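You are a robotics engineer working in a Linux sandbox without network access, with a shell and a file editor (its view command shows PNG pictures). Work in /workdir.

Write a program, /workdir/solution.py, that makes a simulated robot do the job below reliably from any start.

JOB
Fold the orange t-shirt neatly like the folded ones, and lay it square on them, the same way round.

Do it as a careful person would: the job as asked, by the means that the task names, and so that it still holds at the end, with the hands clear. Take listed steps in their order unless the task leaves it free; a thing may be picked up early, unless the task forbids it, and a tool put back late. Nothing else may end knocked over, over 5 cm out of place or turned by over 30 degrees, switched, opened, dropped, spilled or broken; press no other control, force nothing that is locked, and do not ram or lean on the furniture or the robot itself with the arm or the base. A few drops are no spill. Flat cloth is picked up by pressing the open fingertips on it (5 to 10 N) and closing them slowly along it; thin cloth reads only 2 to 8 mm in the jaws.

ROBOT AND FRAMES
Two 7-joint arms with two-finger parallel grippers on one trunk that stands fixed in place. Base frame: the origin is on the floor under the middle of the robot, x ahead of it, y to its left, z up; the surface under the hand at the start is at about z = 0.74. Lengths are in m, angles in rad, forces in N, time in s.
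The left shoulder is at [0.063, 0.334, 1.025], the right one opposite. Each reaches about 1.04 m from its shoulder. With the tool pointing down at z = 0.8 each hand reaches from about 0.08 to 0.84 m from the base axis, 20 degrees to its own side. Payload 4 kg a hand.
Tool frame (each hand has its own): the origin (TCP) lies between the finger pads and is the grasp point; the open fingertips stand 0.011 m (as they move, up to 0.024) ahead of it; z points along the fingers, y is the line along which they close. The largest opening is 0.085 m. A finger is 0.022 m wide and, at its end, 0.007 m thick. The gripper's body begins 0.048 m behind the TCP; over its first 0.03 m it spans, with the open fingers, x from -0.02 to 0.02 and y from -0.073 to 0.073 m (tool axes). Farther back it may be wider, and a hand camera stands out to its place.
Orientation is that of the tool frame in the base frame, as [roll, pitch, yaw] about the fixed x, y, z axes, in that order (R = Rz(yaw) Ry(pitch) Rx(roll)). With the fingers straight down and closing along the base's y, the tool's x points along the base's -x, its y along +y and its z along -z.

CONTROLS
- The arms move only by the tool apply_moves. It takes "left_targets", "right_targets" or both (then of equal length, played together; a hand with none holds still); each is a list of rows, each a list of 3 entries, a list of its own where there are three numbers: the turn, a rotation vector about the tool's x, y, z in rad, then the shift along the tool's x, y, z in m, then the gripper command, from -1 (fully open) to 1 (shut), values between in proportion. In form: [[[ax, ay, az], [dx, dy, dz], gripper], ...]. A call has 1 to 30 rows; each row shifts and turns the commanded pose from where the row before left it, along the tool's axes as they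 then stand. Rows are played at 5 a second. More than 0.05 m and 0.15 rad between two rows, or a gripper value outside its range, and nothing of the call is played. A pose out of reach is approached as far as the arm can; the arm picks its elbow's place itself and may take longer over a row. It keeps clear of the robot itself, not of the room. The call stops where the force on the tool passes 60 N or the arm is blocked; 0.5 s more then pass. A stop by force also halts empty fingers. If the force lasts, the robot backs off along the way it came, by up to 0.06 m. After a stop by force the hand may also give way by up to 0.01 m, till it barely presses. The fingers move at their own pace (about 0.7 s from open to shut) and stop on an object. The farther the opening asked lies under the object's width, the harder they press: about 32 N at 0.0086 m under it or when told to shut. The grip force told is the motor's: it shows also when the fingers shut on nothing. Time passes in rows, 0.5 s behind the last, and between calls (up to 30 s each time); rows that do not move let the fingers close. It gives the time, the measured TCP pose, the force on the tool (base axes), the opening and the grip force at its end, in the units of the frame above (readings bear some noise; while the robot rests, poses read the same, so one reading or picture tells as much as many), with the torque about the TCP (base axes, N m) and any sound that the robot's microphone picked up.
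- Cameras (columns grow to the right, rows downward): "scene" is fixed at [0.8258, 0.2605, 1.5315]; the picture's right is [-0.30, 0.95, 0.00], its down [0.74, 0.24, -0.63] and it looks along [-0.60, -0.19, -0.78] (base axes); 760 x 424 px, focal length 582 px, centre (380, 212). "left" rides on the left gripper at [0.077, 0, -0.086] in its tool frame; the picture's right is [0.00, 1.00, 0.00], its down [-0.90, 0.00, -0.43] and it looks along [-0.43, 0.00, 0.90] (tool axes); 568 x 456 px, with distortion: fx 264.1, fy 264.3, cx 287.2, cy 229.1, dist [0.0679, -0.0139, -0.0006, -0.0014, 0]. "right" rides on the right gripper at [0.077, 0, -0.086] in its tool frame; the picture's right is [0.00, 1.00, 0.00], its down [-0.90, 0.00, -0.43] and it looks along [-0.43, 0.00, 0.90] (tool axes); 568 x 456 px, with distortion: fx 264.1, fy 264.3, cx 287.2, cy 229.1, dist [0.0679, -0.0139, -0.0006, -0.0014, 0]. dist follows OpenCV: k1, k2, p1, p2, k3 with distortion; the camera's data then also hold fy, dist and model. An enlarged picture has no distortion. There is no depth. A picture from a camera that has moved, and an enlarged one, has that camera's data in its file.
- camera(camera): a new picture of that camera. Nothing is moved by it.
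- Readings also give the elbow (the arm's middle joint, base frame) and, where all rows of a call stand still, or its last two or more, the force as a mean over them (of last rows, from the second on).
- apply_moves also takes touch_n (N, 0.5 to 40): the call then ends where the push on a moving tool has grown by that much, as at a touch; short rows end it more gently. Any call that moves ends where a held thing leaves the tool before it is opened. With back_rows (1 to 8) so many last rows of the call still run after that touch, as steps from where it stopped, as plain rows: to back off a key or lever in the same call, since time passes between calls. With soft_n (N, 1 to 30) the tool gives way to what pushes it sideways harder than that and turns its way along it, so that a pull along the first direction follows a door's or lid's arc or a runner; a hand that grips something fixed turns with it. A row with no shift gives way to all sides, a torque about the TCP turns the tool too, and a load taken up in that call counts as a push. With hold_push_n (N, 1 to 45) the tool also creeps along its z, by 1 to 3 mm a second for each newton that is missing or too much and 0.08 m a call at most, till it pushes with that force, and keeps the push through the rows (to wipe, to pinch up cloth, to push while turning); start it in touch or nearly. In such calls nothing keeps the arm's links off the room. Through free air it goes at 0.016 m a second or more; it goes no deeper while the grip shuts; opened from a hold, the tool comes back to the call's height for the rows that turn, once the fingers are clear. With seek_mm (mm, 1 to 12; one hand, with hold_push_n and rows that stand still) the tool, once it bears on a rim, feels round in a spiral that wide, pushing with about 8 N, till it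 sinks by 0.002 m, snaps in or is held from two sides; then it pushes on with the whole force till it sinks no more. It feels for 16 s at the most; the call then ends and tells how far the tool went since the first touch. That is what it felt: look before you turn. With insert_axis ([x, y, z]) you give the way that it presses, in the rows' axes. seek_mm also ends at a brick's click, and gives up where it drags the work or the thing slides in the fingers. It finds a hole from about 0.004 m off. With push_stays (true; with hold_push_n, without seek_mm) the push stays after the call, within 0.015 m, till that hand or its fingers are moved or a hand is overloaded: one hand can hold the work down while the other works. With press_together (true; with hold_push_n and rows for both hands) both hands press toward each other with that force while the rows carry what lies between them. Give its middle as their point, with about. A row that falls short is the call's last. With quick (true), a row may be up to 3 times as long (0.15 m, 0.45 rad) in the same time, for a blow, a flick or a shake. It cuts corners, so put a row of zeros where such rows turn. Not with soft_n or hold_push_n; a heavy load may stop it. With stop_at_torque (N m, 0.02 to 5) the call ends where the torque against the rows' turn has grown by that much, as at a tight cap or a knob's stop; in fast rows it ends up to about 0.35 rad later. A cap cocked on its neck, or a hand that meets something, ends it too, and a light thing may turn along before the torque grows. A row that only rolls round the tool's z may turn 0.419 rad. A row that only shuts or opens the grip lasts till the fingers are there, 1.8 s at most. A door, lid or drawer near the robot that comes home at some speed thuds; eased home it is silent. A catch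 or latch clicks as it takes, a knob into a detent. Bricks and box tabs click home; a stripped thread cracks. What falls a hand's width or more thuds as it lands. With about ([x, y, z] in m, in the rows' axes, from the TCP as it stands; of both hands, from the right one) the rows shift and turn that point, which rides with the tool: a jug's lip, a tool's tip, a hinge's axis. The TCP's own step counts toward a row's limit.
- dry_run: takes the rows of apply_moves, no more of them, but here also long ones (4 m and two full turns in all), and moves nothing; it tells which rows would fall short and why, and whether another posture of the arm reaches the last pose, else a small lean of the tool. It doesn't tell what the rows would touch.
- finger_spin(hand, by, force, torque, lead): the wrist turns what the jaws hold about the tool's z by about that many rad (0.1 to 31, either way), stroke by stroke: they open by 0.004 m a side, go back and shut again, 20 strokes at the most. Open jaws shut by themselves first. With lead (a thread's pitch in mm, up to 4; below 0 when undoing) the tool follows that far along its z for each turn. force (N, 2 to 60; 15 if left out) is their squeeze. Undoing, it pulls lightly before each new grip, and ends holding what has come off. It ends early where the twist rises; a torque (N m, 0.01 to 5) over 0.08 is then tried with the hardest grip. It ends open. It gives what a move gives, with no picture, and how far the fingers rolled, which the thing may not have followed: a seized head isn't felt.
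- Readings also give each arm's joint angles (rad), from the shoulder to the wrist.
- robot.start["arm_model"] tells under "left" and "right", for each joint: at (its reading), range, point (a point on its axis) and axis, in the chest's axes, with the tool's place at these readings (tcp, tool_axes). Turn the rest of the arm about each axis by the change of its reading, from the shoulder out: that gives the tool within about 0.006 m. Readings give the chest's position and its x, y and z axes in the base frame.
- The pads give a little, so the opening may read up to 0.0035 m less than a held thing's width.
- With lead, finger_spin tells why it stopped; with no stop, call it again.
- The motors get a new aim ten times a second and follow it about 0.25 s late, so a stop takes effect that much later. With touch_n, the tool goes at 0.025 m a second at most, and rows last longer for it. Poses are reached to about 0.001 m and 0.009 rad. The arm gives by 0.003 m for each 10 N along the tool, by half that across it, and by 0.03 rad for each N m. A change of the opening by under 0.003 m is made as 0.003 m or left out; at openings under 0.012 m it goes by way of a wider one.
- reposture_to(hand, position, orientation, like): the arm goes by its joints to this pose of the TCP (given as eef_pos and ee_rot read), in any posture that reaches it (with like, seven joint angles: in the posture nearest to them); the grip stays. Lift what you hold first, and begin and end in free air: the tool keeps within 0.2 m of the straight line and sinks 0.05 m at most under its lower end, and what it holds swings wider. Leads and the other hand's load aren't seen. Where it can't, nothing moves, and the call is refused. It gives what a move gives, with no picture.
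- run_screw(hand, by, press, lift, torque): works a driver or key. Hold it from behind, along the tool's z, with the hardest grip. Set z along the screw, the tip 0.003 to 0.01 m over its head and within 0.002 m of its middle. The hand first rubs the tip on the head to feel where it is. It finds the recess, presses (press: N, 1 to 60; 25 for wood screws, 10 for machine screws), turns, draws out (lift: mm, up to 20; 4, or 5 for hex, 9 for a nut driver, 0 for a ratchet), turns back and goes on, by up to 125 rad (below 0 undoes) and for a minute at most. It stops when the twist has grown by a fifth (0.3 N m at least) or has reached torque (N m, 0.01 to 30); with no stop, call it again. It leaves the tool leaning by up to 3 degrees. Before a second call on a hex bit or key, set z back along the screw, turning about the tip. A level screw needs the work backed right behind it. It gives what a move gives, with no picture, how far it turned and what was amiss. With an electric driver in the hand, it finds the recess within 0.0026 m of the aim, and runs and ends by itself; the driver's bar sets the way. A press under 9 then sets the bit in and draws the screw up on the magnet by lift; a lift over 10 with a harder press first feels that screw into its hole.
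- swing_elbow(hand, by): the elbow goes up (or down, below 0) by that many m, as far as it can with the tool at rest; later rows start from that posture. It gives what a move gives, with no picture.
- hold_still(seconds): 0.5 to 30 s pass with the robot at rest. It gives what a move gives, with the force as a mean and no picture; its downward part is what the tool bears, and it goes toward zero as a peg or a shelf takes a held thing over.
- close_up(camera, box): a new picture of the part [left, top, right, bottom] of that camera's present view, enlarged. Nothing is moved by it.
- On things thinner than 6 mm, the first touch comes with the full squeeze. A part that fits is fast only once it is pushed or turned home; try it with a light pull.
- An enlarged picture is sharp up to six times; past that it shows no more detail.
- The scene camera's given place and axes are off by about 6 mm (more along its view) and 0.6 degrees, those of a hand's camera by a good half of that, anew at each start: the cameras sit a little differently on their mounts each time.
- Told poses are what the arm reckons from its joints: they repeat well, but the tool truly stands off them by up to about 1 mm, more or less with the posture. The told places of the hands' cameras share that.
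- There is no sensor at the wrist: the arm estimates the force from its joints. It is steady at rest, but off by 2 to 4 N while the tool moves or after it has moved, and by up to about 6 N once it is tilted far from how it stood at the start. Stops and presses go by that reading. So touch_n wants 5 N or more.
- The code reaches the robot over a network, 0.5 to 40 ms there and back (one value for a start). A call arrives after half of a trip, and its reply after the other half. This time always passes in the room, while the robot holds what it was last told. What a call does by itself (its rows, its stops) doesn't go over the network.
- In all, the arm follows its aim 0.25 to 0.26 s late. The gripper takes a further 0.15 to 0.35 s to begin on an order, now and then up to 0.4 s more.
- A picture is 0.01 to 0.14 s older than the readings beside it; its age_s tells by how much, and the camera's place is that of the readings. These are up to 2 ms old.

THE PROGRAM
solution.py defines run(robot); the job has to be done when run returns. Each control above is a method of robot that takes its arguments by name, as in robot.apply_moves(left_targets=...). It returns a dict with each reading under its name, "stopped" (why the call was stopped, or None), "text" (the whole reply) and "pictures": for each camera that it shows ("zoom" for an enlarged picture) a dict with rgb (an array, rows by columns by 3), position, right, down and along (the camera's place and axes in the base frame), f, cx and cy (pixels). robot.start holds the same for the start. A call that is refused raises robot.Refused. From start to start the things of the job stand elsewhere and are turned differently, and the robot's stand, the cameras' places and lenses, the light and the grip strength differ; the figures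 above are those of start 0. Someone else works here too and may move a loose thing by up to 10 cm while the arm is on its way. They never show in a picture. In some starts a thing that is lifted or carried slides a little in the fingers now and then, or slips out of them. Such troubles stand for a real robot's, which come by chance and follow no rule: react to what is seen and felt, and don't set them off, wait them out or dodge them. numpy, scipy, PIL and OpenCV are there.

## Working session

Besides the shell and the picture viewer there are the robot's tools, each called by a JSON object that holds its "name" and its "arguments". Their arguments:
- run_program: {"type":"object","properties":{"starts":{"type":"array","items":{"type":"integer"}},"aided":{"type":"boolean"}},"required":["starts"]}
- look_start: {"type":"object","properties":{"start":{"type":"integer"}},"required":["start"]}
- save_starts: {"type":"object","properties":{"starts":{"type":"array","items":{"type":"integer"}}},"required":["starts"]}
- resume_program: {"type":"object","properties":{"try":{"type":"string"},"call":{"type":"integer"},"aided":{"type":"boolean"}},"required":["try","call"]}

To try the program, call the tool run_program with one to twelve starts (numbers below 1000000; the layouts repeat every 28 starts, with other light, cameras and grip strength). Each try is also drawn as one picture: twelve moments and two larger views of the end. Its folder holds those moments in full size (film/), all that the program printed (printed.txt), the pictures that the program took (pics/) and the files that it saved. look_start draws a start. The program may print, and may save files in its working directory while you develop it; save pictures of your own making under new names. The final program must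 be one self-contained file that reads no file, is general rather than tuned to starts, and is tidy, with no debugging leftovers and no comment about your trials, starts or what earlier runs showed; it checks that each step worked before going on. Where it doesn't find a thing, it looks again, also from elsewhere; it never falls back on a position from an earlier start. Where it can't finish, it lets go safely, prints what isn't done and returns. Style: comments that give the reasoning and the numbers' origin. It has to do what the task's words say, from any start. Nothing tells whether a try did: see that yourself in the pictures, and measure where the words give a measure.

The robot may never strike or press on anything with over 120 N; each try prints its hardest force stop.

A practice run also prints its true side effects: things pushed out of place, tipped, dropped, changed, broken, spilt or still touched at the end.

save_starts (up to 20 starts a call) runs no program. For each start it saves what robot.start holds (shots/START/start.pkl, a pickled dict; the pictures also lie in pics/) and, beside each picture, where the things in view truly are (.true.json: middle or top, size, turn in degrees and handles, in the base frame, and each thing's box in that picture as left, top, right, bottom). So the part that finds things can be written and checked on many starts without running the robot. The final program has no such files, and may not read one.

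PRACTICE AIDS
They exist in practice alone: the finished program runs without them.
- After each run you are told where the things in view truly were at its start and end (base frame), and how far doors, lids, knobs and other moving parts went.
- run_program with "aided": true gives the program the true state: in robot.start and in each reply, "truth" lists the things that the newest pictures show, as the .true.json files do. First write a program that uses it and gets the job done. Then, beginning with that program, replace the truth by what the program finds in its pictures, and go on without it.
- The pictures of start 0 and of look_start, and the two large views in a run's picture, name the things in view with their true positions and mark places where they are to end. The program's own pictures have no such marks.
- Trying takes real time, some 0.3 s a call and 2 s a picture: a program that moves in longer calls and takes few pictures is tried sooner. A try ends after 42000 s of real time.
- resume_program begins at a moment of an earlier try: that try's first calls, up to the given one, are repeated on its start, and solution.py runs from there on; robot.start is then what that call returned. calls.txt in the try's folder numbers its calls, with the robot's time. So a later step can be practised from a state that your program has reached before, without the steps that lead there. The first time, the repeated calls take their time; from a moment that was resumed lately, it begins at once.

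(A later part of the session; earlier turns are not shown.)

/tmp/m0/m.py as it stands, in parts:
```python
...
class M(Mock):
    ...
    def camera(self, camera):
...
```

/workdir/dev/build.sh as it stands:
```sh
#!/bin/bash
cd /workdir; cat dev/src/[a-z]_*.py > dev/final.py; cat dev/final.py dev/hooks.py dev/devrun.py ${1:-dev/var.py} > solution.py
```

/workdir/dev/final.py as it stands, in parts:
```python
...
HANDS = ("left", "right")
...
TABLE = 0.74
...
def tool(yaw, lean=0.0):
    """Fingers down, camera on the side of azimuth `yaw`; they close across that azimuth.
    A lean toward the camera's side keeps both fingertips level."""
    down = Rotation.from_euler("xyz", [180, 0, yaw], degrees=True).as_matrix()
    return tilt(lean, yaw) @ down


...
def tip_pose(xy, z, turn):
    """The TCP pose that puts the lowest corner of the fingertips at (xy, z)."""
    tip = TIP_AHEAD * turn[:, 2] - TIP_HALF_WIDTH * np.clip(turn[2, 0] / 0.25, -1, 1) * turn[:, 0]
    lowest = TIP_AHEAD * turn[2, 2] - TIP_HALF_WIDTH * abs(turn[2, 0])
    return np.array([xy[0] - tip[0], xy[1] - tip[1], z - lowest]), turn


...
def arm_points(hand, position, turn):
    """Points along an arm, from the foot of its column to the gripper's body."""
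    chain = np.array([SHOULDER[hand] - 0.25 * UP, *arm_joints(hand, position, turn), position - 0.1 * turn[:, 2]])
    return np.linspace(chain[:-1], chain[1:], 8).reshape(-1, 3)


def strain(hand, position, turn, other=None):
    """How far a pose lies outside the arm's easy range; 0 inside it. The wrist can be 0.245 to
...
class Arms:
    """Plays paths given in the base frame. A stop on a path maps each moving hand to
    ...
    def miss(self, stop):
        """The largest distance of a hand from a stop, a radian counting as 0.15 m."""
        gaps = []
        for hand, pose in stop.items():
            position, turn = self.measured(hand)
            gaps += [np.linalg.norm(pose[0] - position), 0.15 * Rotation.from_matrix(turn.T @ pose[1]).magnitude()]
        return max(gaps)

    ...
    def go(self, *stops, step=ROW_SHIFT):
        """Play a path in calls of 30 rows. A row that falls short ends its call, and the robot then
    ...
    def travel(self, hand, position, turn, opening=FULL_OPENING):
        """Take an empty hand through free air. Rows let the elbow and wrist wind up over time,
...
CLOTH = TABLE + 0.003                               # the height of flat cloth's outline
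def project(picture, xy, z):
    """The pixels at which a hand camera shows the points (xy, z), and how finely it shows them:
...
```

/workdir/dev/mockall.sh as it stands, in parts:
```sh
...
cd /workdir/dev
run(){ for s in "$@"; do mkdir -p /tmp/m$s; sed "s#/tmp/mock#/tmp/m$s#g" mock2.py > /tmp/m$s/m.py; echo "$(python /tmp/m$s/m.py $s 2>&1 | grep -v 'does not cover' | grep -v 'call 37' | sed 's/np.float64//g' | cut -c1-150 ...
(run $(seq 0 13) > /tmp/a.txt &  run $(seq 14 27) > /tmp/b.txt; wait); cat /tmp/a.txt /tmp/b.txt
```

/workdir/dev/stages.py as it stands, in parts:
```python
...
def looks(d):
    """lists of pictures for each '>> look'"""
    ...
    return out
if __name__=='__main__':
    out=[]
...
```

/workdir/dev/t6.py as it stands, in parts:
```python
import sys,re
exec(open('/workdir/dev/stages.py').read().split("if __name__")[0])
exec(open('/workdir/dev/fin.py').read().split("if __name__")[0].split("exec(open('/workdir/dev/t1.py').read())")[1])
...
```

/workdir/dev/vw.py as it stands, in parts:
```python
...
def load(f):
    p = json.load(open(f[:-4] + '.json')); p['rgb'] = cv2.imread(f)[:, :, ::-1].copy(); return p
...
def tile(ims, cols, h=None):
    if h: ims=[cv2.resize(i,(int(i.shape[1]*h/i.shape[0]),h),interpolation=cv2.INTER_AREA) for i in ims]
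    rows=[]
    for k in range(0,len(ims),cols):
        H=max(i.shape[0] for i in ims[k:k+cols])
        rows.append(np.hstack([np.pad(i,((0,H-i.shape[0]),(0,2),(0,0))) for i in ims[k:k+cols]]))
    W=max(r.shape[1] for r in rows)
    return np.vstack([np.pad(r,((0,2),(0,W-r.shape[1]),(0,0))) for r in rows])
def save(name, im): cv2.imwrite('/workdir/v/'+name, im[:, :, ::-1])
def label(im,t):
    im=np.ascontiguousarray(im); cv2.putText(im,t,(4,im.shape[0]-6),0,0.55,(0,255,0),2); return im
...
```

```bash
cd /workdir; cat > /tmp/flat.py <<'E'
import sys,re,ast,glob,numpy as np
for d in sorted(glob.glob('/workdir/runs/026_start*'),key=lambda d:int(d.split('start')[1])):
    T=open(d+'/log.txt').read()
    for key in ('>> double','>> fold_onto_pile'):
        if key not in T: continue
        L=T[:T.index(key)].split('\n'); t=ast.literal_eval([l for l in L if l.startswith('       T')][-1].strip()[2:])
        c=np.array(t['own_corners'])[:,:2]; n=np.array(t['neck'][:2])
        if key=='>> double': a=n-(c[0]+c[1])/2; a/=np.linalg.norm(a)
        else:
            h=float([l for l in T.split('\n') if 'option' in l][0].split()[-2]); a=np.array([np.cos(np.radians(h)),np.sin(np.radians(h))])
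        l=np.array([-a[1],a[0]])
        print(d.split('start')[1].rjust(3),key[3:9],*[f'({(n-p)@a*1000:4.0f},{(p-n)@l*1000:4.0f})' for p in c])
E
python /tmp/flat.py
```

```text
  0 double ( 665, 223) ( 662,-223) ( 108,-257) ( 121, 257)
  0 fold_o (  21, 218) (  78,-207) ( 110,-249) ( 142, 248)
  4 double ( 637, 195) ( 656,-195) ( 105,-261) ( 120, 215)
  4 fold_o (  65, 223) (  85,-204) ( 108,-249) ( 125, 223)
  7 double ( 612, 223) ( 642,-223) ( 110,-251) ( 131, 239)
  7 fold_o (  33, 218) (  73,-211) (  99,-231) ( 139, 235)
  9 double ( 648, 215) ( 662,-215) ( 102,-257) ( 126, 318)
  9 fold_o (  55, 243) ( 100,-185) ( 118,-260) ( 125, 256)
 11 double ( 552, 213) ( 566,-213) ( 139,-249) (  90, 225)
 11 fold_o (  42, 258) (  37,-201) ( 125,-250) ( 129, 329)
 13 double ( 602, 200) ( 615,-200) ( 117,-225) (  85, 284)
 13 fold_o (  61, 201) (  89,-203) ( 118,-251) ( 132, 322)
 14 double ( 661, 201) ( 650,-201) ( 104,-242) ( 126, 273)
 14 fold_o (  76, 216) (  98,-223) ( 113,-264) ( 164, 249)
 15 double ( 479, 225) ( 518,-225) ( 134,-227) ( 106, 267)
 15 fold_o (  35, 251) (  49,-193) (  94,-230) ( 103, 279)
 19 double ( 615, 221) ( 630,-221) ( 102,-262) ( 159, 218)
 19 fold_o (  64, 217) (  76,-218) (  99,-260) ( 148, 245)
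 20 double ( 648, 225) ( 664,-225) ( 107,-230) ( 115, 333)
 20 fold_o (  42, 214) (  42,-217) ( 120,-268) ( 176, 264)
 23 double ( 662, 201) ( 649,-201) ( 109,-232) ( 129, 305)
 23 fold_o (  69, 210) ( 104,-209) ( 101,-256) ( 169, 236)
```

```bash
cd /workdir; awk '/>> lay_flat/{f=1} f{print; n++} n>45{exit}' runs/026_start25/log.txt | cut -c1-330; for s in 0 4 7 9 11 13 14 15 19 20 23 25; do echo == $s; awk '/>> lay_flat/{f=1} f&&/grasps/{g=1} g{print; n++} n>8{exit}' runs/026_start$s/log.txt | grep -E "grasps|^#" | cut -c1-200; done
```

```text
>> lay_flat
>> take
#51 [ 1288s] t=95.4 apply7 l [0.556, 0.359, 0.963] w=0.0396 F=[-0.1, -0.6, -0.3] r [0.517, -0.332, 1.203] w=0.0852 F=[-0.5, 1.1, -1.3] 
       J [0.06, 0.51, 0.19, 1.46, -0.1, 1.18, 0.16] [-0.01, 0.25, 0.0, 1.08, -0.0, 1.66, 0.01]
#52 [ 1293s] t=97.3 apply3 l [0.557, 0.361, 0.854] w=0.0396 F=[-0.3, -1.0, 1.5] r [0.517, -0.332, 1.203] w=0.0852 F=[-0.7, 1.4, -0.8] 
       J [0.04, 0.65, 0.17, 1.61, -0.13, 0.9, 0.17] [-0.01, 0.25, 0.0, 1.08, -0.0, 1.66, 0.01]
#53 [ 1299s] t=99.7 apply9 l [0.557, 0.361, 0.854] w=0.0396 F=[1.0, -0.1, 0.0] r [0.559, -0.038, 0.964] w=0.0399 F=[0.3, 0.4, -0.5] 
       J [0.04, 0.65, 0.17, 1.61, -0.13, 0.9, 0.17] [0.48, 0.71, -0.09, 1.09, 0.06, 1.34, -0.56]
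#54 [ 1304s] t=101.6 apply3 l [0.557, 0.361, 0.854] w=0.0396 F=[1.1, -0.2, 0.2] r [0.56, -0.04, 0.854] w=0.0399 F=[-0.1, 0.7, 0.1] 
       J [0.04, 0.65, 0.17, 1.61, -0.13, 0.9, 0.17] [0.48, 0.81, -0.08, 1.27, 0.06, 1.06, -0.56]
>> lies_as_seen
#55 camera left
#56 camera right
   seen True
#57 [ 1486s] t=106.4 apply14 l [0.556, 0.36, 0.794] w=0.006 F=[0.0, -0.1, 0.7] r [0.56, -0.039, 0.794] w=0.0036 F=[-0.8, 2.4, -1.0] 
       J [0.03, 0.74, 0.14, 1.66, -0.14, 0.75, 0.19] [0.49, 0.89, -0.07, 1.33, 0.07, 0.92, -0.57]
       T {'centre': [0.831, 0.179, 0.753], 'corners': [[0.959, -0.113, 0.75], [0.951, 0.463, 0.754], [0.532, 0.364, 0.77], [0.55, -0.052, 0.766]], 'top_z': 0.798, 'own_corners': [[0.552, 0.366, 0.76], [0.55, -0.052, 0.766], [0.931, -0.094, 0.744], [0.897, 0.403, 0.775]], 'lies_open': 0.59, 'neck': [0.94, 0.149, 0.742]}
   grasps {'left': ([0.556, 0.36], 0, 0, 0.0), 'right': ([0.56, -0.04], 0, 0, 0.0)}
>> carry
#58 [ 1666s] t=110.6 apply16 l [0.602, 0.334, 1.413] w=0.0 F=[-1.4, 0.1, -0.8] r [0.605, -0.074, 1.411] w=0.0036 F=[1.1, -0.5, -1.9] ['stopped in row 15 (left hand): the held thing left the tool; the commanded pose is now the measured one']
       J [0.11, 0.18, 0.19, 0.74, -0.08, 1.44, 0.05] [0.39, 0.28, -0.08, 0.65, 0.02, 1.36, -0.46]
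       T {'centre': [0.634, -0.072, 0.987], 'corners': [[0.769, -0.078, 0.753], [0.636, 0.079, 0.977], [0.48, -0.063, 0.748], [0.562, -0.16, 0.797]], 'top_z': 1.415, 'own_corners': [[0.557, 0.0, 0.979], [0.616, -0.077, 1.383], [0.645, -0.104, 0.882], [0.504, -0.073, 0.741]], 'lies_open': 0.13, 'neck': [0.761, -0.085, 0.755]}
>> put_down
#59 [ 1882s] t=114.9 apply19 l [0.473, 0.364, 0.824] w=0.0 F=[-1.2, 1.0, 0.9] r [0.476, -0.035, 0.824] w=0.0036 F=[0.9, 0.8, 0.1] 
       J [0.02, 0.56, 0.15, 1.94, -0.13, 0.66, 0.22] [0.57, 0.72, -0.07, 1.59, 0.06, 0.84, -0.67]
       T {'centre': [0.69, -0.039, 0.765], 'corners': [[0.885, 0.009, 0.76], [0.469, 0.016, 0.746], [0.465, -0.048, 0.798], [0.869, -0.094, 0.757]], 'top_z': 0.817, 'own_corners': [[0.629, -0.031, 0.757], [0.465, -0.048, 0.798], [0.83, -0.082, 0.75], [0.585, -0.073, 0.741]], 'lies_open': 0.21, 'neck': [0.815, 0.013, 0.741]}
#60 [ 1954s] t=116.7 apply6 l [0.442, 0.365, 0.86] w=0.0348 F=[-1.7, 0.3, -0.5] r [0.445, -0.034, 0.859] w=0.0355 F=[0.8, 1.4, -1.8] 
       J [0.03, 0.43, 0.16, 2.0, -0.1, 0.71, 0.2] [0.61, 0.62, -0.07, 1.65, 0.06, 0.88, -0.7]
       T {'centre': [0.689, -0.04, 0.764], 'corners': [[0.885, 0.009, 0.76], [0.467, 0.017, 0.744], [0.423, -0.064, 0.743], [0.869, -0.094, 0.757]], 'top_z': 0.815, 'own_corners': [[0.629, -0.031, 0.757], [0.443, -0.067, 0.741], [0.83, -0.082, 0.75], [0.585, -0.073, 0.741]], 'lies_open': 0.22, 'neck': [0.815, 0.013, 0.741]}
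#61 [ 1959s] t=118.4 apply2 l [0.443, 0.364, 0.939] w=0.0348 F=[-0.1, -0.5, -1.0] r [0.446, -0.035, 0.939] w=0.0355 F=[0.8, 1.6, 0.4] 
       J [0.04, 0.3, 0.18, 1.88, -0.06, 0.97, 0.16] [0.6, 0.52, -0.08, 1.53, 0.04, 1.09, -0.69]
>> follow_pile
#62 [ 1964s] t=120.4 apply7 l [0.518, 0.331, 1.202] w=0.0852 F=[-0.8, -1.0, 0.1] r [0.446, -0.035, 0.939] w=0.0355 F=[0.8, 1.6, 0.4] 
       J [0.1, 0.25, 0.16, 1.07, -0.05, 1.67, 0.04] [0.6, 0.52, -0.08, 1.53, 0.04, 1.09, -0.69]
#63 [ 1970s] t=122.7 apply8 l [0.518, 0.331, 1.202] w=0.0852 F=[-0.2, -0.5, 0.3] r [0.499, -0.206, 1.204] w=0.0852 F=[-0.9, 0.9, -0.8] 
       J [0.1, 0.25, 0.16, 1.08, -0.05, 1.66, 0.04] [0.3, 0.25, 0.0, 1.07, 0.04, 1.67, -0.29]
#64 camera right
#65 [ 1976s] t=124.2 apply4 l [0.518, 0.331, 1.202] w=0.0852 F=[-0.7, -0.2, 0.2] r [0.499, -0.365, 1.203] w=0.0852 F=[0.1, 2.7, -1.3] 
       J [0.1, 0.25, 0.16, 1.08, -0.05, 1.67, 0.04] [-0.01, 0.21, 0.12, 1.13, -0.04, 1.65, 0.11]
#66 camera right
   pile None [ 0.562 -0.285] -0.5 [0.353 0.277 0.775] table 0.3240000000000002 1.144000000000001
>> look
#67 [ 1981s] t=125.2 apply1 l [0.518, 0.331, 1.202] w=0.0852 F=[-0.8, 0.4, -0.6] r [0.517, -0.329, 1.203] w=0.0852 F=[0.2, 0.0, -0.2] 
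       J [0.1, 0.25, 0.16, 1.08, -0.05, 1.66, 0.04] [0.06, 0.24, 0.09, 1.09, -0.02, 1.65, 0.02]
#68 [ 1985s] t=126.6 apply4 l [0.558, 0.165, 1.204] w=0.0852 F=[-1.3, 1.1, 0.8] r [0.517, -0.329, 1.203] w=0.0852 F=[0.6, 1.1, 0.0] 
       J [0.4, 0.44, 0.1, 0.79, 0.01, 1.76, -0.32] [0.06, 0.24, 0.09, 1.09, -0.03, 1.65, 0.02]
== 0
   grasps {'left': ([0.414, 0.418], 0, 0, 0.0), 'right': ([0.346, 0.012], 0, 0, 0.0)}
#58 [ 1521s] t=110.3 apply17 l [0.593, 0.325, 1.469] w=0.0029 F=[3.4, -0.5, -1.0] r [0.596, -0.098, 1.467] w=0.004 F=[-0.6, 2.2, -1.3] 
#59 [ 1663s] t=114.1 apply12 l [0.852, 0.325, 1.297] w=0.0029 F=[2.0, -3.3, -2.0] r [0.851, -0.093, 1.296] w=0.004 F=[-0.7, 1.8, -1.7] 
== 4
   grasps {'left': ([0.424, 0.374], 0, 0, 0.0), 'right': ([0.358, 0.008], 0, 0, 0.0)}
#58 [ 1555s] t=112.4 apply17 l [0.596, 0.289, 1.469] w=0.004 F=[0.9, -1.6, -1.5] r [0.599, -0.098, 1.467] w=0.0028 F=[2.5, 2.1, -2.6] 
#59 [ 1673s] t=115.4 apply12 l [0.855, 0.288, 1.298] w=0.0036 F=[0.1, -2.5, 0.3] r [0.854, -0.094, 1.297] w=0.0028 F=[2.0, 1.5, -0.4] 
== 7
   grasps {'left': ([0.552, 0.302], 0, 0, 0.0), 'right': ([0.528, -0.114], 0, 0, 0.0)}
#58 [ 1614s] t=111.1 apply16 l [0.619, 0.26, 1.467] w=0.0032 F=[1.5, -1.2, -1.8] r [0.619, -0.162, 1.467] w=0.0035 F=[-5.5, 2.2, 3.8] 
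#59 [ 1761s] t=115.2 apply12 l [0.877, 0.261, 1.297] w=0.0032 F=[2.0, -2.0, -2.9] r [0.877, -0.161, 1.297] w=0.0035 F=[-7.8, 2.9, 4.5] 
== 9
   grasps {'left': ([0.422, 0.392], 0, 0, 0.0), 'right': ([0.358, 0.004], 0, 0, 0.0)}
#58 [ 1480s] t=112.9 apply17 l [0.596, 0.306, 1.466] w=0.0052 F=[0.1, -2.2, -0.7] r [0.598, -0.097, 1.466] w=0.0044 F=[3.6, 1.0, -4.0] 
#59 [ 1605s] t=116.0 apply12 l [0.854, 0.306, 1.299] w=0.0052 F=[0.4, -1.7, -0.3] r [0.854, -0.093, 1.299] w=0.0044 F=[2.1, -0.6, -2.5] 
== 11
   grasps {'left': ([0.59, 0.566], 0, 0, 0.0), 'right': ([0.59, 0.16], 0, 6, 0.0)}
#58 [ 1650s] t=110.1 apply16 l [0.518, 0.523, 1.468] w=0.0036 F=[1.2, 1.4, -1.1] r [0.521, 0.111, 1.463] w=0.0027 F=[0.9, 1.6, -1.7] 
#59 [ 1769s] t=113.5 apply10 l [0.778, 0.528, 1.301] w=0.0032 F=[0.5, 0.1, -2.3] r [0.777, 0.114, 1.296] w=0.0027 F=[1.9, 2.4, -2.1] 
== 13
   grasps {'left': ([0.554, 0.362], 0, 0, 0.0), 'right': ([0.482, -0.012], 0, 0, 0.0)}
#58 [ 1576s] t=107.9 apply17 l [0.61, 0.28, 1.467] w=0.0036 F=[2.3, -0.5, -0.3] r [0.61, -0.112, 1.466] w=0.0039 F=[-0.4, 2.5, -0.2] 
#59 [ 1726s] t=111.6 apply12 l [0.868, 0.276, 1.299] w=0.0036 F=[2.7, 0.4, 0.5] r [0.866, -0.113, 1.299] w=0.0039 F=[0.3, 2.0, -1.2] 
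== 14
   grasps {'left': ([0.42, 0.306], 0, 0, 0.0), 'right': ([0.352, -0.08], 0, 0, 0.0)}
#58 [ 1439s] t=109.5 apply17 l [0.599, 0.217, 1.466] w=0.0052 F=[2.5, -1.0, 0.0] r [0.595, -0.185, 1.468] w=0.0041 F=[0.5, 1.5, -1.6] 
#59 [ 1552s] t=112.4 apply12 l [0.854, 0.217, 1.3] w=0.0052 F=[2.3, -0.2, 0.2] r [0.852, -0.184, 1.301] w=0.0041 F=[-0.8, 2.5, 1.1] 
== 15
   grasps {'left': ([0.546, 0.732], 0, 0, 0.0), 'right': ([0.538, 0.326], 6, 36, 0.0)}
#59 [ 1744s] t=118.1 apply16 l [0.397, 0.674, 1.466] w=0.0035 F=[-0.5, -1.0, -1.0] r [0.4, 0.261, 1.461] w=0.0051 F=[3.4, 1.0, -2.1] 
#60 [ 1884s] t=121.5 apply10 l [0.656, 0.68, 1.301] w=0.0035 F=[-0.1, -1.1, -0.2] r [0.653, 0.268, 1.297] w=0.0035 F=[2.2, 1.9, -2.5] 
== 19
   grasps {'left': ([0.414, 0.606], 0, 0, 0.0), 'right': ([0.418, 0.194], 0, 0, 0.0)}
#58 [ 1512s] t=111.2 apply16 l [0.488, 0.57, 1.465] w=0.0025 F=[0.5, -3.1, 1.4] r [0.488, 0.155, 1.463] w=0.0037 F=[0.3, 0.5, -1.4] 
#59 [ 1645s] t=115.0 apply12 l [0.745, 0.577, 1.3] w=0.0025 F=[-0.5, -3.9, 1.9] r [0.744, 0.157, 1.294] w=0.0037 F=[1.1, 0.2, -1.6] 
== 20
   grasps {'left': ([0.45, 0.264], 0, 0, 0.0), 'right': ([0.432, -0.138], 0, 0, 0.0)}
#58 [ 1574s] t=108.6 apply17 l [0.6, 0.211, 1.467] w=0.0036 F=[-2.8, -0.1, -1.7] r [0.6, -0.208, 1.467] w=0.0041 F=[-2.0, 2.1, -1.0] 
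#59 [ 1711s] t=112.5 apply12 l [0.859, 0.207, 1.298] w=0.0036 F=[-1.9, -0.2, 0.1] r [0.857, -0.205, 1.298] w=0.0041 F=[-0.1, 1.2, 1.5] 
== 23
   grasps {'left': ([0.422, 0.352], 0, 0, 0.0), 'right': ([0.372, -0.032], 0, 0, 0.0)}
#58 [ 1524s] t=111.8 apply17 l [0.599, 0.27, 1.467] w=0.004 F=[-0.5, 0.2, -1.1] r [0.6, -0.124, 1.467] w=0.0031 F=[2.1, 1.4, -3.1] 
#59 [ 1675s] t=115.6 apply12 l [0.858, 0.271, 1.301] w=0.004 F=[-0.1, -2.0, -0.6] r [0.858, -0.124, 1.298] w=0.0031 F=[2.7, 0.2, -1.7] 
== 25
   grasps {'left': ([0.556, 0.36], 0, 0, 0.0), 'right': ([0.56, -0.04], 0, 0, 0.0)}
#58 [ 1666s] t=110.6 apply16 l [0.602, 0.334, 1.413] w=0.0 F=[-1.4, 0.1, -0.8] r [0.605, -0.074, 1.411] w=0.0036 F=[1.1, -0.5, -1.9] ['stopped in row 15 (left hand): the held thing left the tool; the 
#59 [ 1882s] t=114.9 apply19 l [0.473, 0.364, 0.824] w=0.0 F=[-1.2, 1.0, 0.9] r [0.476, -0.035, 0.824] w=0.0036 F=[0.9, 0.8, 0.1] 
```

```bash
cd /workdir; cat > /tmp/slips.py <<'E'
import re,glob
rows=[]
for d in sorted(glob.glob('/workdir/runs/0*_start*')):
    try: T=open(d+'/log.txt').read()
    except: continue
    n=int(d.split('/')[-1][:3])
    if '>> lay_flat' not in T: continue
    L=T[T.index('>> lay_flat'):]
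    if '>> carry' not in L: continue
    pre,post=L[:L.index('>> carry')],L[L.index('>> carry'):]
    if '>> double' in pre: continue
    ls=[l for l in pre.split('\n') if ' w=' in l]; ps=[l for l in post.split('\n') if ' w=' in l]
    w=[float(x) for x in re.findall(r'w=([\d.]+)',ls[-1])]; w2=[float(x) for x in re.findall(r'w=([\d.]+)',ps[0])]
    P=[eval(x) for x in re.findall(r'[lr] (\[.*?\])',ls[-1])[:2]]; Q=[eval(x) for x in re.findall(r'[lr] (\[.*?\])',ps[0])[:2]]
    dist=lambda P:((P[0][0]-P[1][0])**2+(P[0][1]-P[1][1])**2)**.5
    rows.append((max(w),d.split('/')[-1],w,w2,round(dist(P),3),round(dist(Q),3),Q[0][2],'SLIP' if 'left the tool' in ps[0] else ''))
for r in sorted(rows,reverse=True): print(*r[1:])
E
python /tmp/slips.py; grep -l "left the tool" runs/*/log.txt
```

```text
020_start10 [0.0032, 0.0064] [0.0032, 0.0064] 0.392 0.409 1.3 
026_start25 [0.006, 0.0036] [0.0, 0.0036] 0.399 0.408 1.413 SLIP
025_start25 [0.006, 0.006] [0.0044, 0.0053] 0.401 0.411 1.467 
025_start18 [0.0033, 0.0059] [0.0033, 0.004] 0.407 0.42 1.459 
020_start8 [0.0044, 0.0059] [0.0044, 0.0004] 0.4 0.412 1.37 SLIP
026_start15 [0.0035, 0.0058] [0.0035, 0.0051] 0.406 0.413 1.466 
019_start3 [0.0023, 0.0055] [0.0023, 0.0] 0.377 0.419 1.47 SLIP
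026_start9 [0.0052, 0.0044] [0.0052, 0.0044] 0.393 0.403 1.466 
026_start14 [0.0052, 0.0041] [0.0052, 0.0041] 0.391 0.402 1.466 
019_start17 [0.0052, 0.0041] [0.0052, 0.0036] 0.386 0.412 1.3 
025_start11 [0.0048, 0.0048] [0.0044, 0.0044] 0.402 0.411 1.469 
019_start11 [0.0048, 0.0023] [0.0048, 0.0023] 0.399 0.411 1.291 
020_start6 [0.002, 0.0045] [0.0025, 0.004] 0.369 0.405 1.3 
019_start13 [0.0031, 0.0045] [0.0031, 0.0045] 0.377 0.409 1.3 
026_start20 [0.0036, 0.0044] [0.0036, 0.0041] 0.401 0.419 1.467 
025_start26 [0.0043, 0.0043] [0.0043, 0.0043] 0.393 0.407 1.467 
025_start20 [0.0041, 0.0041] [0.0041, 0.0041] 0.391 0.404 1.468 
020_start12 [0.0041, 0.0036] [0.0041, 0.0036] 0.411 0.418 1.298 
019_start14 [0.0032, 0.0041] [0.0032, 0.0041] 0.385 0.412 1.298 
026_start4 [0.004, 0.0032] [0.004, 0.0028] 0.371 0.387 1.469 
026_start23 [0.004, 0.0037] [0.004, 0.0031] 0.387 0.394 1.467 
026_start0 [0.0029, 0.004] [0.0029, 0.004] 0.412 0.423 1.469 
020_start7 [0.004, 0.004] [0.004, 0.0035] 0.405 0.413 1.298 
020_start4 [0.0036, 0.004] [0.0036, 0.0036] 0.402 0.416 1.298 
020_start2 [0.0027, 0.004] [0.0027, 0.004] 0.396 0.415 1.3 
019_start21 [0.004, 0.0037] [0.004, 0.0037] 0.363 0.401 1.298 
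026_start13 [0.0036, 0.0039] [0.0036, 0.0039] 0.38 0.392 1.467 
020_start9 [0.0029, 0.0039] [0.0029, 0.0036] 0.409 0.416 1.298 
020_start3 [0.0035, 0.0039] [0.0035, 0.0035] 0.386 0.409 1.299 
026_start19 [0.0025, 0.0037] [0.0025, 0.0037] 0.413 0.415 1.465 
019_start8 [0.0022, 0.0037] [0.0022, 0.0037] 0.384 0.412 1.301 
026_start11 [0.0036, 0.0027] [0.0036, 0.0027] 0.407 0.412 1.468 
025_start4 [0.0036, 0.0024] [0.0036, 0.0024] 0.389 0.406 1.46 
025_start24 [0.0029, 0.0036] [0.0029, 0.0032] 0.386 0.397 1.468 
025_start13 [0.0031, 0.0036] [0.0031, 0.0036] 0.384 0.397 1.467 
020_start1 [0.0036, 0.0036] [0.0023, 0.0036] 0.404 0.415 1.3 
019_start26 [0.0033, 0.0036] [0.0033, 0.0033] 0.409 0.418 1.296 
019_start12 [0.0036, 0.0036] [0.0036, 0.0036] 0.386 0.414 1.299 
026_start7 [0.0035, 0.0035] [0.0032, 0.0035] 0.418 0.422 1.467 
025_start7 [0.0035, 0.0027] [0.0035, 0.0027] 0.4 0.413 1.468 
025_start15 [0.0032, 0.0035] [0.0032, 0.0035] 0.408 0.417 1.466 
025_start14 [0.0035, 0.0029] [0.0035, 0.0029] 0.368 0.383 1.468 
019_start15 [0.0029, 0.0035] [0.0029, 0.0032] 0.404 0.414 1.301 
025_start0 [0.0032, 0.0029] [0.0032, 0.0029] 0.383 0.392 1.468 
020_start21 [0.0031, 0.0028] [0.0031, 0.0028] 0.389 0.41 1.3 
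019_start19 [0.0031, 0.0031] [0.0031, 0.0028] 0.394 0.41 1.3 
019_start0 [0.0029, 0.0029] [0.0029, 0.0029] 0.399 0.412 1.299 
020_start5 [0.0024, 0.0024] [0.0024, 0.0024] 0.397 0.411 1.297 
runs/019_start3/log.txt
runs/020_start8/log.txt
runs/026_start25/log.txt
```

```bash
cd /workdir; cat > /tmp/c.py <<'E'
import sys,re
exec(open('/workdir/dev/stages.py').read().split("if __name__")[0])
out=[]
for name,h in (('026_start25','left'),('025_start25','left'),('025_start25','right'),('025_start18','right'),('020_start8','right'),('026_start15','right'),('019_start3','right'),('020_start10','right'),('026_start9','left'),('026_start0','left'),('026_start0','right'),('026_start7','right')):
    d='/workdir/runs/'+name; L=looks(d); names=[n for n,_ in L]; i=names.index('lay_flat')
    T=open(d+'/log.txt').read(); T=T[T.index('>> lay_flat'):]; g=eval(re.search(r'grasps (\{.*\})',T)[1].replace('np.float64',''))[h][0]
    fs=[f for n,c in L[i:i+3] for f in c if h in f]
    if not fs: print(name,'none'); continue
    p=load(fs[0]); a,l=np.meshgrid(np.arange(.12,-.06,-.0005),np.arange(.1,-.1,-.0005),indexing='ij'); P=np.stack([a,l],-1)+g
    u,v,f=project(p,P,CLOTH); im=cv2.remap(p['rgb'],u,v,cv2.INTER_CUBIC); im=np.clip(im*(200/np.percentile(im[...,0],90)),0,255).astype(np.uint8)
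    cv2.rectangle(im,(200-40,240-22),(200+40,240+22),(0,255,255),1)
    out.append(label(im,name+' '+h))
save('p.jpg',tile(out,4))
E
python /tmp/c.py
```

```text
(no output)
```

View /workdir/v/p.jpg

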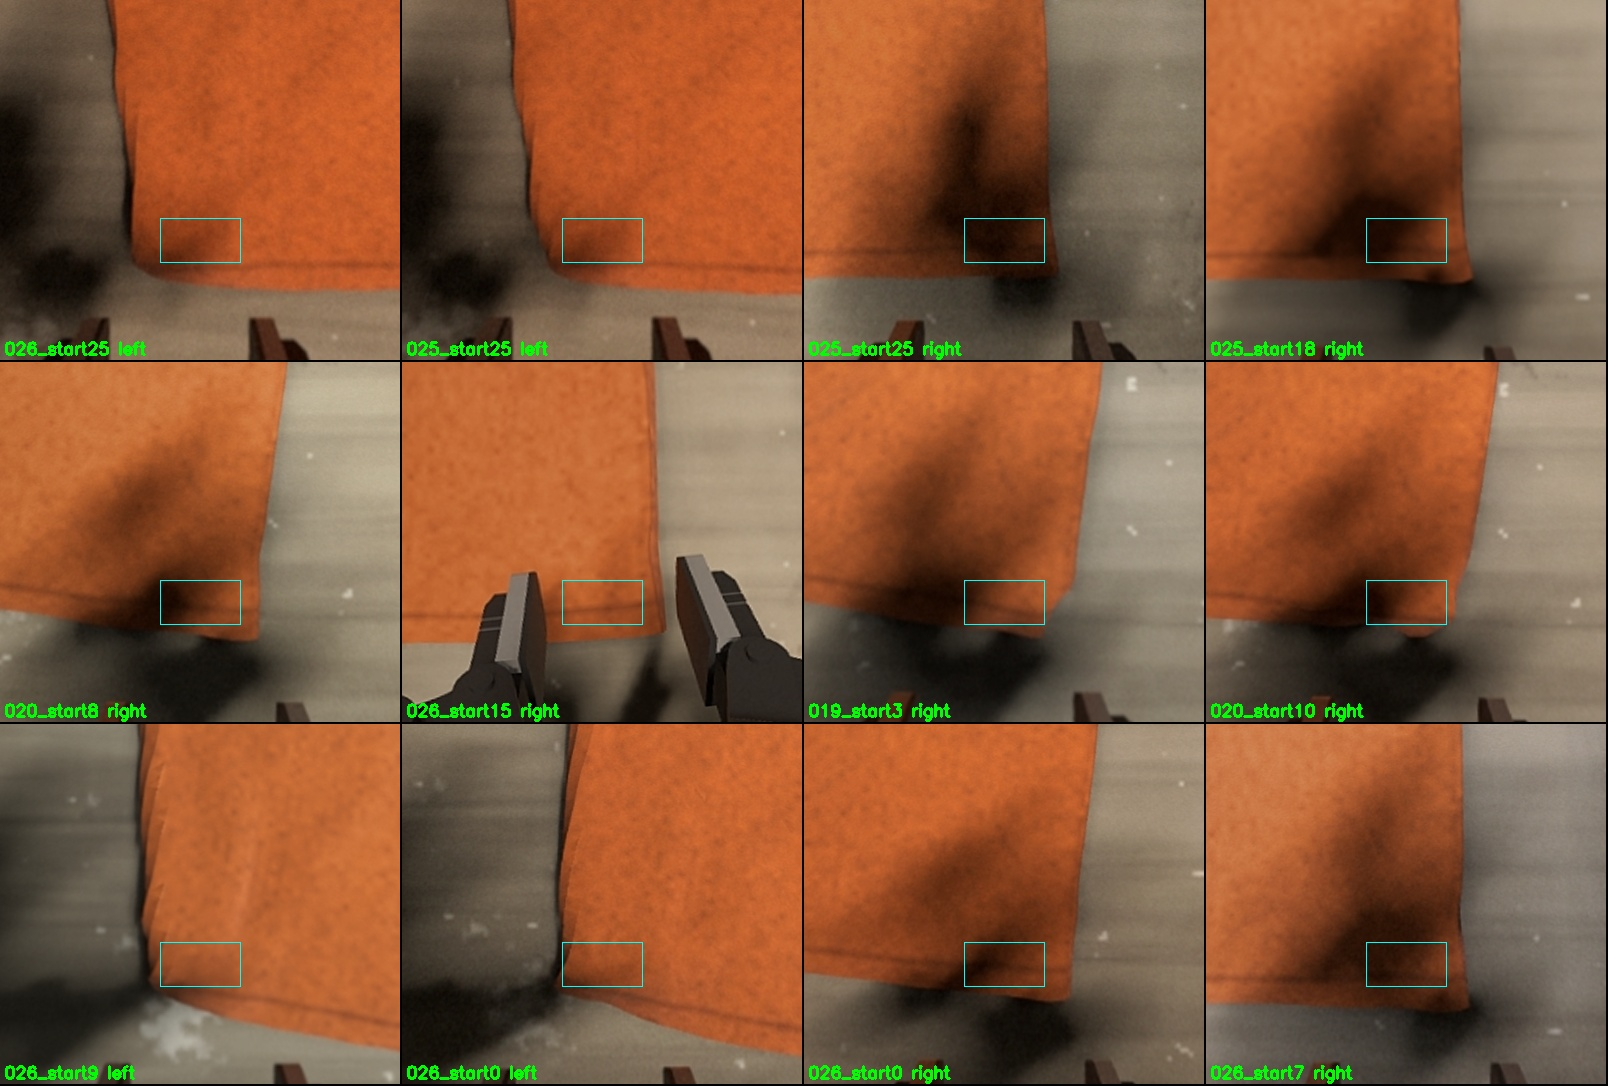

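```bash
cd /workdir; cp -r dev/src dev/old/src_026; cat > dev/var.py <<'E'
def setup(robot): pass
def _run(robot):
    A = Arms(robot)
    def show(t):
        r = A.reading
        print(t, *[f"{h[0]} {np.round(r[h+'_eef_pos'],3).tolist()} elbow {np.round(r[h+'_elbow'],3).tolist()} J {np.round(r[h+'_joint angles'],2).tolist()}" for h in HANDS])
    def attempt(t, *stops):
        try: A.go(*stops)
        except Trouble as e: print('  trouble', e)
        print('  miss', round(A.miss(stops[-1]), 4), [l for l in A.reading['text'].split('\n') if not l.startswith(("time:", "left_", "right_", "chest"))]); show(t)
    z = TABLE + 0.08
    A.travel('left', *tip_pose((0.70, 0.278), z, tool(0, 0))); show('left far')
    A.travel('right', *tip_pose((0.42, 0.0), z, tool(0, 0)))
    for y in (0.2, 0.24, 0.278):
        pose = tip_pose((0.42, y), z, tool(0, 6))
        print('model', strain('right', *pose), strain('right', *pose, arm_points('left', *A.aim['left'][:2])))
        attempt(f'near {y}', {'right': pose})
    robot.camera(camera='scene')
    attempt('back', {'right': tip_pose((0.42, 0.0), z, tool(0, 0))})
    A.reading = robot.swing_elbow(hand='left', by=-0.08); print(A.reading['text'][-300:]); show('swung')
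    for y in (0.24, 0.278, 0.31):
        attempt(f'near {y}', {'right': tip_pose((0.42, y), z, tool(0, 15))})
    robot.camera(camera='scene')
E
dev/build.sh
```

```text
(no output)
```

{"name": "run_program", "arguments": {"starts": [15], "aided": true}}

```text
start 15: the program ran to its end; ended at 41 s after 29 calls; force stops 0; side effects: none; picture: runs/027_start15/film.png
truly, at the start (base frame, m): orange t-shirt middle [0.57, 0.497, 0.764], its own corners (two of the hem, then the upper outer ends) [[0.425, 0.603, 0.742], [0.356, 0.517, 0.755], [0.607, 0.304, 0.741], [0.507, 0.591, 0.775]], the middle of its top edge [0.724, 0.483, 0.742], 27% lying open; folded orange t-shirt middle [0.604, 0.052, 0.769], turned -80.0 degrees; folded orange t-shirt middle [0.609, 0.053, 0.749], turned -83.0 degrees
truly, at the end (base frame, m): orange t-shirt middle [0.57, 0.497, 0.764], its own corners (two of the hem, then the upper outer ends) [[0.425, 0.603, 0.742], [0.356, 0.517, 0.755], [0.607, 0.304, 0.741], [0.507, 0.591, 0.775]], the middle of its top edge [0.724, 0.483, 0.742], 27% lying open; folded orange t-shirt middle [0.604, 0.052, 0.769], turned -80.0 degrees; folded orange t-shirt middle [0.609, 0.053, 0.749], turned -83.0 degrees
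808277224261 0.06205901910618157
  miss 0.0011 ["right joints allow a turn about the tool's z of: [2.269, -4.189]"]
near 0.278 l [0.7, 0.278, 0.844] elbow [0.406, 0.3, 1.262] J [0.1, 0.97, 0.06, 0.95, -0.05, 1.22, -0.06] r [0.422, 0.279, 0.845] elbow [0.212, 0.022, 1.197] J [1.18, 1.14, 0.42, 0.61, -0.31, 1.38, -0.96]
  miss 0.0012 ["right joints allow a turn about the tool's z of: [3.142, -4.712]"]
back l [0.7, 0.278, 0.844] elbow [0.406, 0.3, 1.262] J [0.1, 0.97, 0.06, 0.95, -0.05, 1.22, -0.06] r [0.419, -0.0, 0.843] elbow [0.21, -0.118, 1.356] J [0.98, 0.66, 0.38, 1.67, -0.3, 0.87, -0.47]
t_torque: [-0.08, -0.13, -0.04]
right_gripper_width: 0.0851
right_finger_force: 0.1
right_joint angles: [0.981, 0.661, 0.379, 1.662, -0.302, 0.878, -0.476]
right_elbow: [0.2102, -0.1169, 1.355]
chest position: [-0.0001, -0.0002, 1.0248]
chest axes: [[1.0, 0.0, 0.0], [0.0, 1.0, 0.0], [0.0, 0.0, 1.0]]
swung l [0.7, 0.278, 0.844] elbow [0.41, 0.16, 1.185] J [0.48, 1.17, 1.16, 0.98, -1.01, 1.48, 0.4] r [0.42, -0.0, 0.843] elbow [0.21, -0.117, 1.355] J [0.98, 0.66, 0.38, 1.66, -0.3, 0.88, -0.48]
  trouble the arms cannot follow the path
  miss 0.1805 ['right hand out of reach, approached as far as the arm can: row 1 (row 1: the arm would meet the other arm; short by 0.034 m and 0.035 rad)', "right joints allow a turn about the tool's z of: [0.349, -0.873]"]
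near 0.24 l [0.7, 0.278, 0.844] elbow [0.41, 0.161, 1.186] J [0.48, 1.16, 1.16, 0.98, -1.01, 1.49, 0.4] r [0.421, 0.06, 0.844] elbow [0.383, -0.23, 1.275] J [0.33, 0.95, -1.0, 1.52, 0.92, 1.15, -1.52]
  trouble the arms cannot follow the path
  miss 0.2185 ['right hand out of reach, approached as far as the arm can: row 1 (row 1: the arm would meet the other arm; short by 0.044 m and 0.035 rad)', "right joints allow a turn about the tool's z of: [0.349, -0.873]"]
near 0.278 l [0.7, 0.278, 0.844] elbow [0.41, 0.161, 1.186] J [0.48, 1.16, 1.16, 0.98, -1.01, 1.49, 0.4] r [0.421, 0.06, 0.844] elbow [0.383, -0.23, 1.275] J [0.33, 0.95, -1.0, 1.52, 0.92, 1.15, -1.52]
  trouble the arms cannot follow the path
  miss 0.2505 ['right hand out of reach, approached as far as the arm can: row 1 (row 1: the arm would meet the other arm; short by 0.042 m and 0.035 rad)', "right joints allow a turn about the tool's z of: [0.349, -0.873]"]
near 0.31 l [0.7, 0.278, 0.844] elbow [0.41, 0.161, 1.186] J [0.48, 1.16, 1.16, 0.98, -1.01, 1.49, 0.4] r [0.421, 0.06, 0.844] elbow [0.383, -0.23, 1.275] J [0.33, 0.95, -1.0, 1.52, 0.92, 1.15, -1.52]
```

```bash
cd /workdir; cat runs/027_start15/printed.txt | cut -c1-330; ls runs/027_start15/pics
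```

```text
left far l [0.7, 0.278, 0.844] elbow [0.406, 0.3, 1.262] J [0.1, 0.97, 0.06, 0.95, -0.05, 1.22, -0.05] r [0.372, 0.055, 1.083] elbow [0.175, -0.19, 1.404] J [0.91, 0.44, 0.04, 1.16, -0.02, 1.53, 2.27]
model 0.0 0.01400825312839124
  miss 0.0012 ["right joints allow a turn about the tool's z of: [2.618, -4.363]"]
near 0.2 l [0.7, 0.278, 0.844] elbow [0.406, 0.3, 1.262] J [0.1, 0.97, 0.06, 0.95, -0.05, 1.22, -0.06] r [0.421, 0.201, 0.845] elbow [0.19, -0.012, 1.268] J [1.2, 0.95, 0.43, 1.06, -0.3, 1.14, -0.83]
model 0.0 0.042968531881317495
  miss 0.0012 ["right joints allow a turn about the tool's z of: [2.443, -4.363]"]
near 0.24 l [0.7, 0.278, 0.844] elbow [0.406, 0.299, 1.262] J [0.1, 0.97, 0.06, 0.95, -0.05, 1.22, -0.06] r [0.422, 0.239, 0.845] elbow [0.197, 0.006, 1.238] J [1.2, 1.03, 0.43, 0.86, -0.29, 1.24, -0.88]
model 0.0006243808277224261 0.06205901910618157
  miss 0.0011 ["right joints allow a turn about the tool's z of: [2.269, -4.189]"]
near 0.278 l [0.7, 0.278, 0.844] elbow [0.406, 0.3, 1.262] J [0.1, 0.97, 0.06, 0.95, -0.05, 1.22, -0.06] r [0.422, 0.279, 0.845] elbow [0.212, 0.022, 1.197] J [1.18, 1.14, 0.42, 0.61, -0.31, 1.38, -0.96]
  miss 0.0012 ["right joints allow a turn about the tool's z of: [3.142, -4.712]"]
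back l [0.7, 0.278, 0.844] elbow [0.406, 0.3, 1.262] J [0.1, 0.97, 0.06, 0.95, -0.05, 1.22, -0.06] r [0.419, -0.0, 0.843] elbow [0.21, -0.118, 1.356] J [0.98, 0.66, 0.38, 1.67, -0.3, 0.87, -0.47]
t_torque: [-0.08, -0.13, -0.04]
right_gripper_width: 0.0851
right_finger_force: 0.1
right_joint angles: [0.981, 0.661, 0.379, 1.662, -0.302, 0.878, -0.476]
right_elbow: [0.2102, -0.1169, 1.355]
chest position: [-0.0001, -0.0002, 1.0248]
chest axes: [[1.0, 0.0, 0.0], [0.0, 1.0, 0.0], [0.0, 0.0, 1.0]]
swung l [0.7, 0.278, 0.844] elbow [0.41, 0.16, 1.185] J [0.48, 1.17, 1.16, 0.98, -1.01, 1.48, 0.4] r [0.42, -0.0, 0.843] elbow [0.21, -0.117, 1.355] J [0.98, 0.66, 0.38, 1.66, -0.3, 0.88, -0.48]
  trouble the arms cannot follow the path
  miss 0.1805 ['right hand out of reach, approached as far as the arm can: row 1 (row 1: the arm would meet the other arm; short by 0.034 m and 0.035 rad)', "right joints allow a turn about the tool's z of: [0.349, -0.873]"]
near 0.24 l [0.7, 0.278, 0.844] elbow [0.41, 0.161, 1.186] J [0.48, 1.16, 1.16, 0.98, -1.01, 1.49, 0.4] r [0.421, 0.06, 0.844] elbow [0.383, -0.23, 1.275] J [0.33, 0.95, -1.0, 1.52, 0.92, 1.15, -1.52]
  trouble the arms cannot follow the path
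  miss 0.2185 ['right hand out of reach, approached as far as the arm can: row 1 (row 1: the arm would meet the other arm; short by 0.044 m and 0.035 rad)', "right joints allow a turn about the tool's z of: [0.349, -0.873]"]
near 0.278 l [0.7, 0.278, 0.844] elbow [0.41, 0.161, 1.186] J [0.48, 1.16, 1.16, 0.98, -1.01, 1.49, 0.4] r [0.421, 0.06, 0.844] elbow [0.383, -0.23, 1.275] J [0.33, 0.95, -1.0, 1.52, 0.92, 1.15, -1.52]
  trouble the arms cannot follow the path
  miss 0.2505 ['right hand out of reach, approached as far as the arm can: row 1 (row 1: the arm would meet the other arm; short by 0.042 m and 0.035 rad)', "right joints allow a turn about the tool's z of: [0.349, -0.873]"]
near 0.31 l [0.7, 0.278, 0.844] elbow [0.41, 0.161, 1.186] J [0.48, 1.16, 1.16, 0.98, -1.01, 1.49, 0.4] r [0.421, 0.06, 0.844] elbow [0.383, -0.23, 1.275] J [0.33, 0.95, -1.0, 1.52, 0.92, 1.15, -1.52]
000_left.json
000_left.png
000_right.json
000_right.png
000_scene.json
000_scene.png
010_scene.json
010_scene.png
034_scene.json
034_scene.png
```

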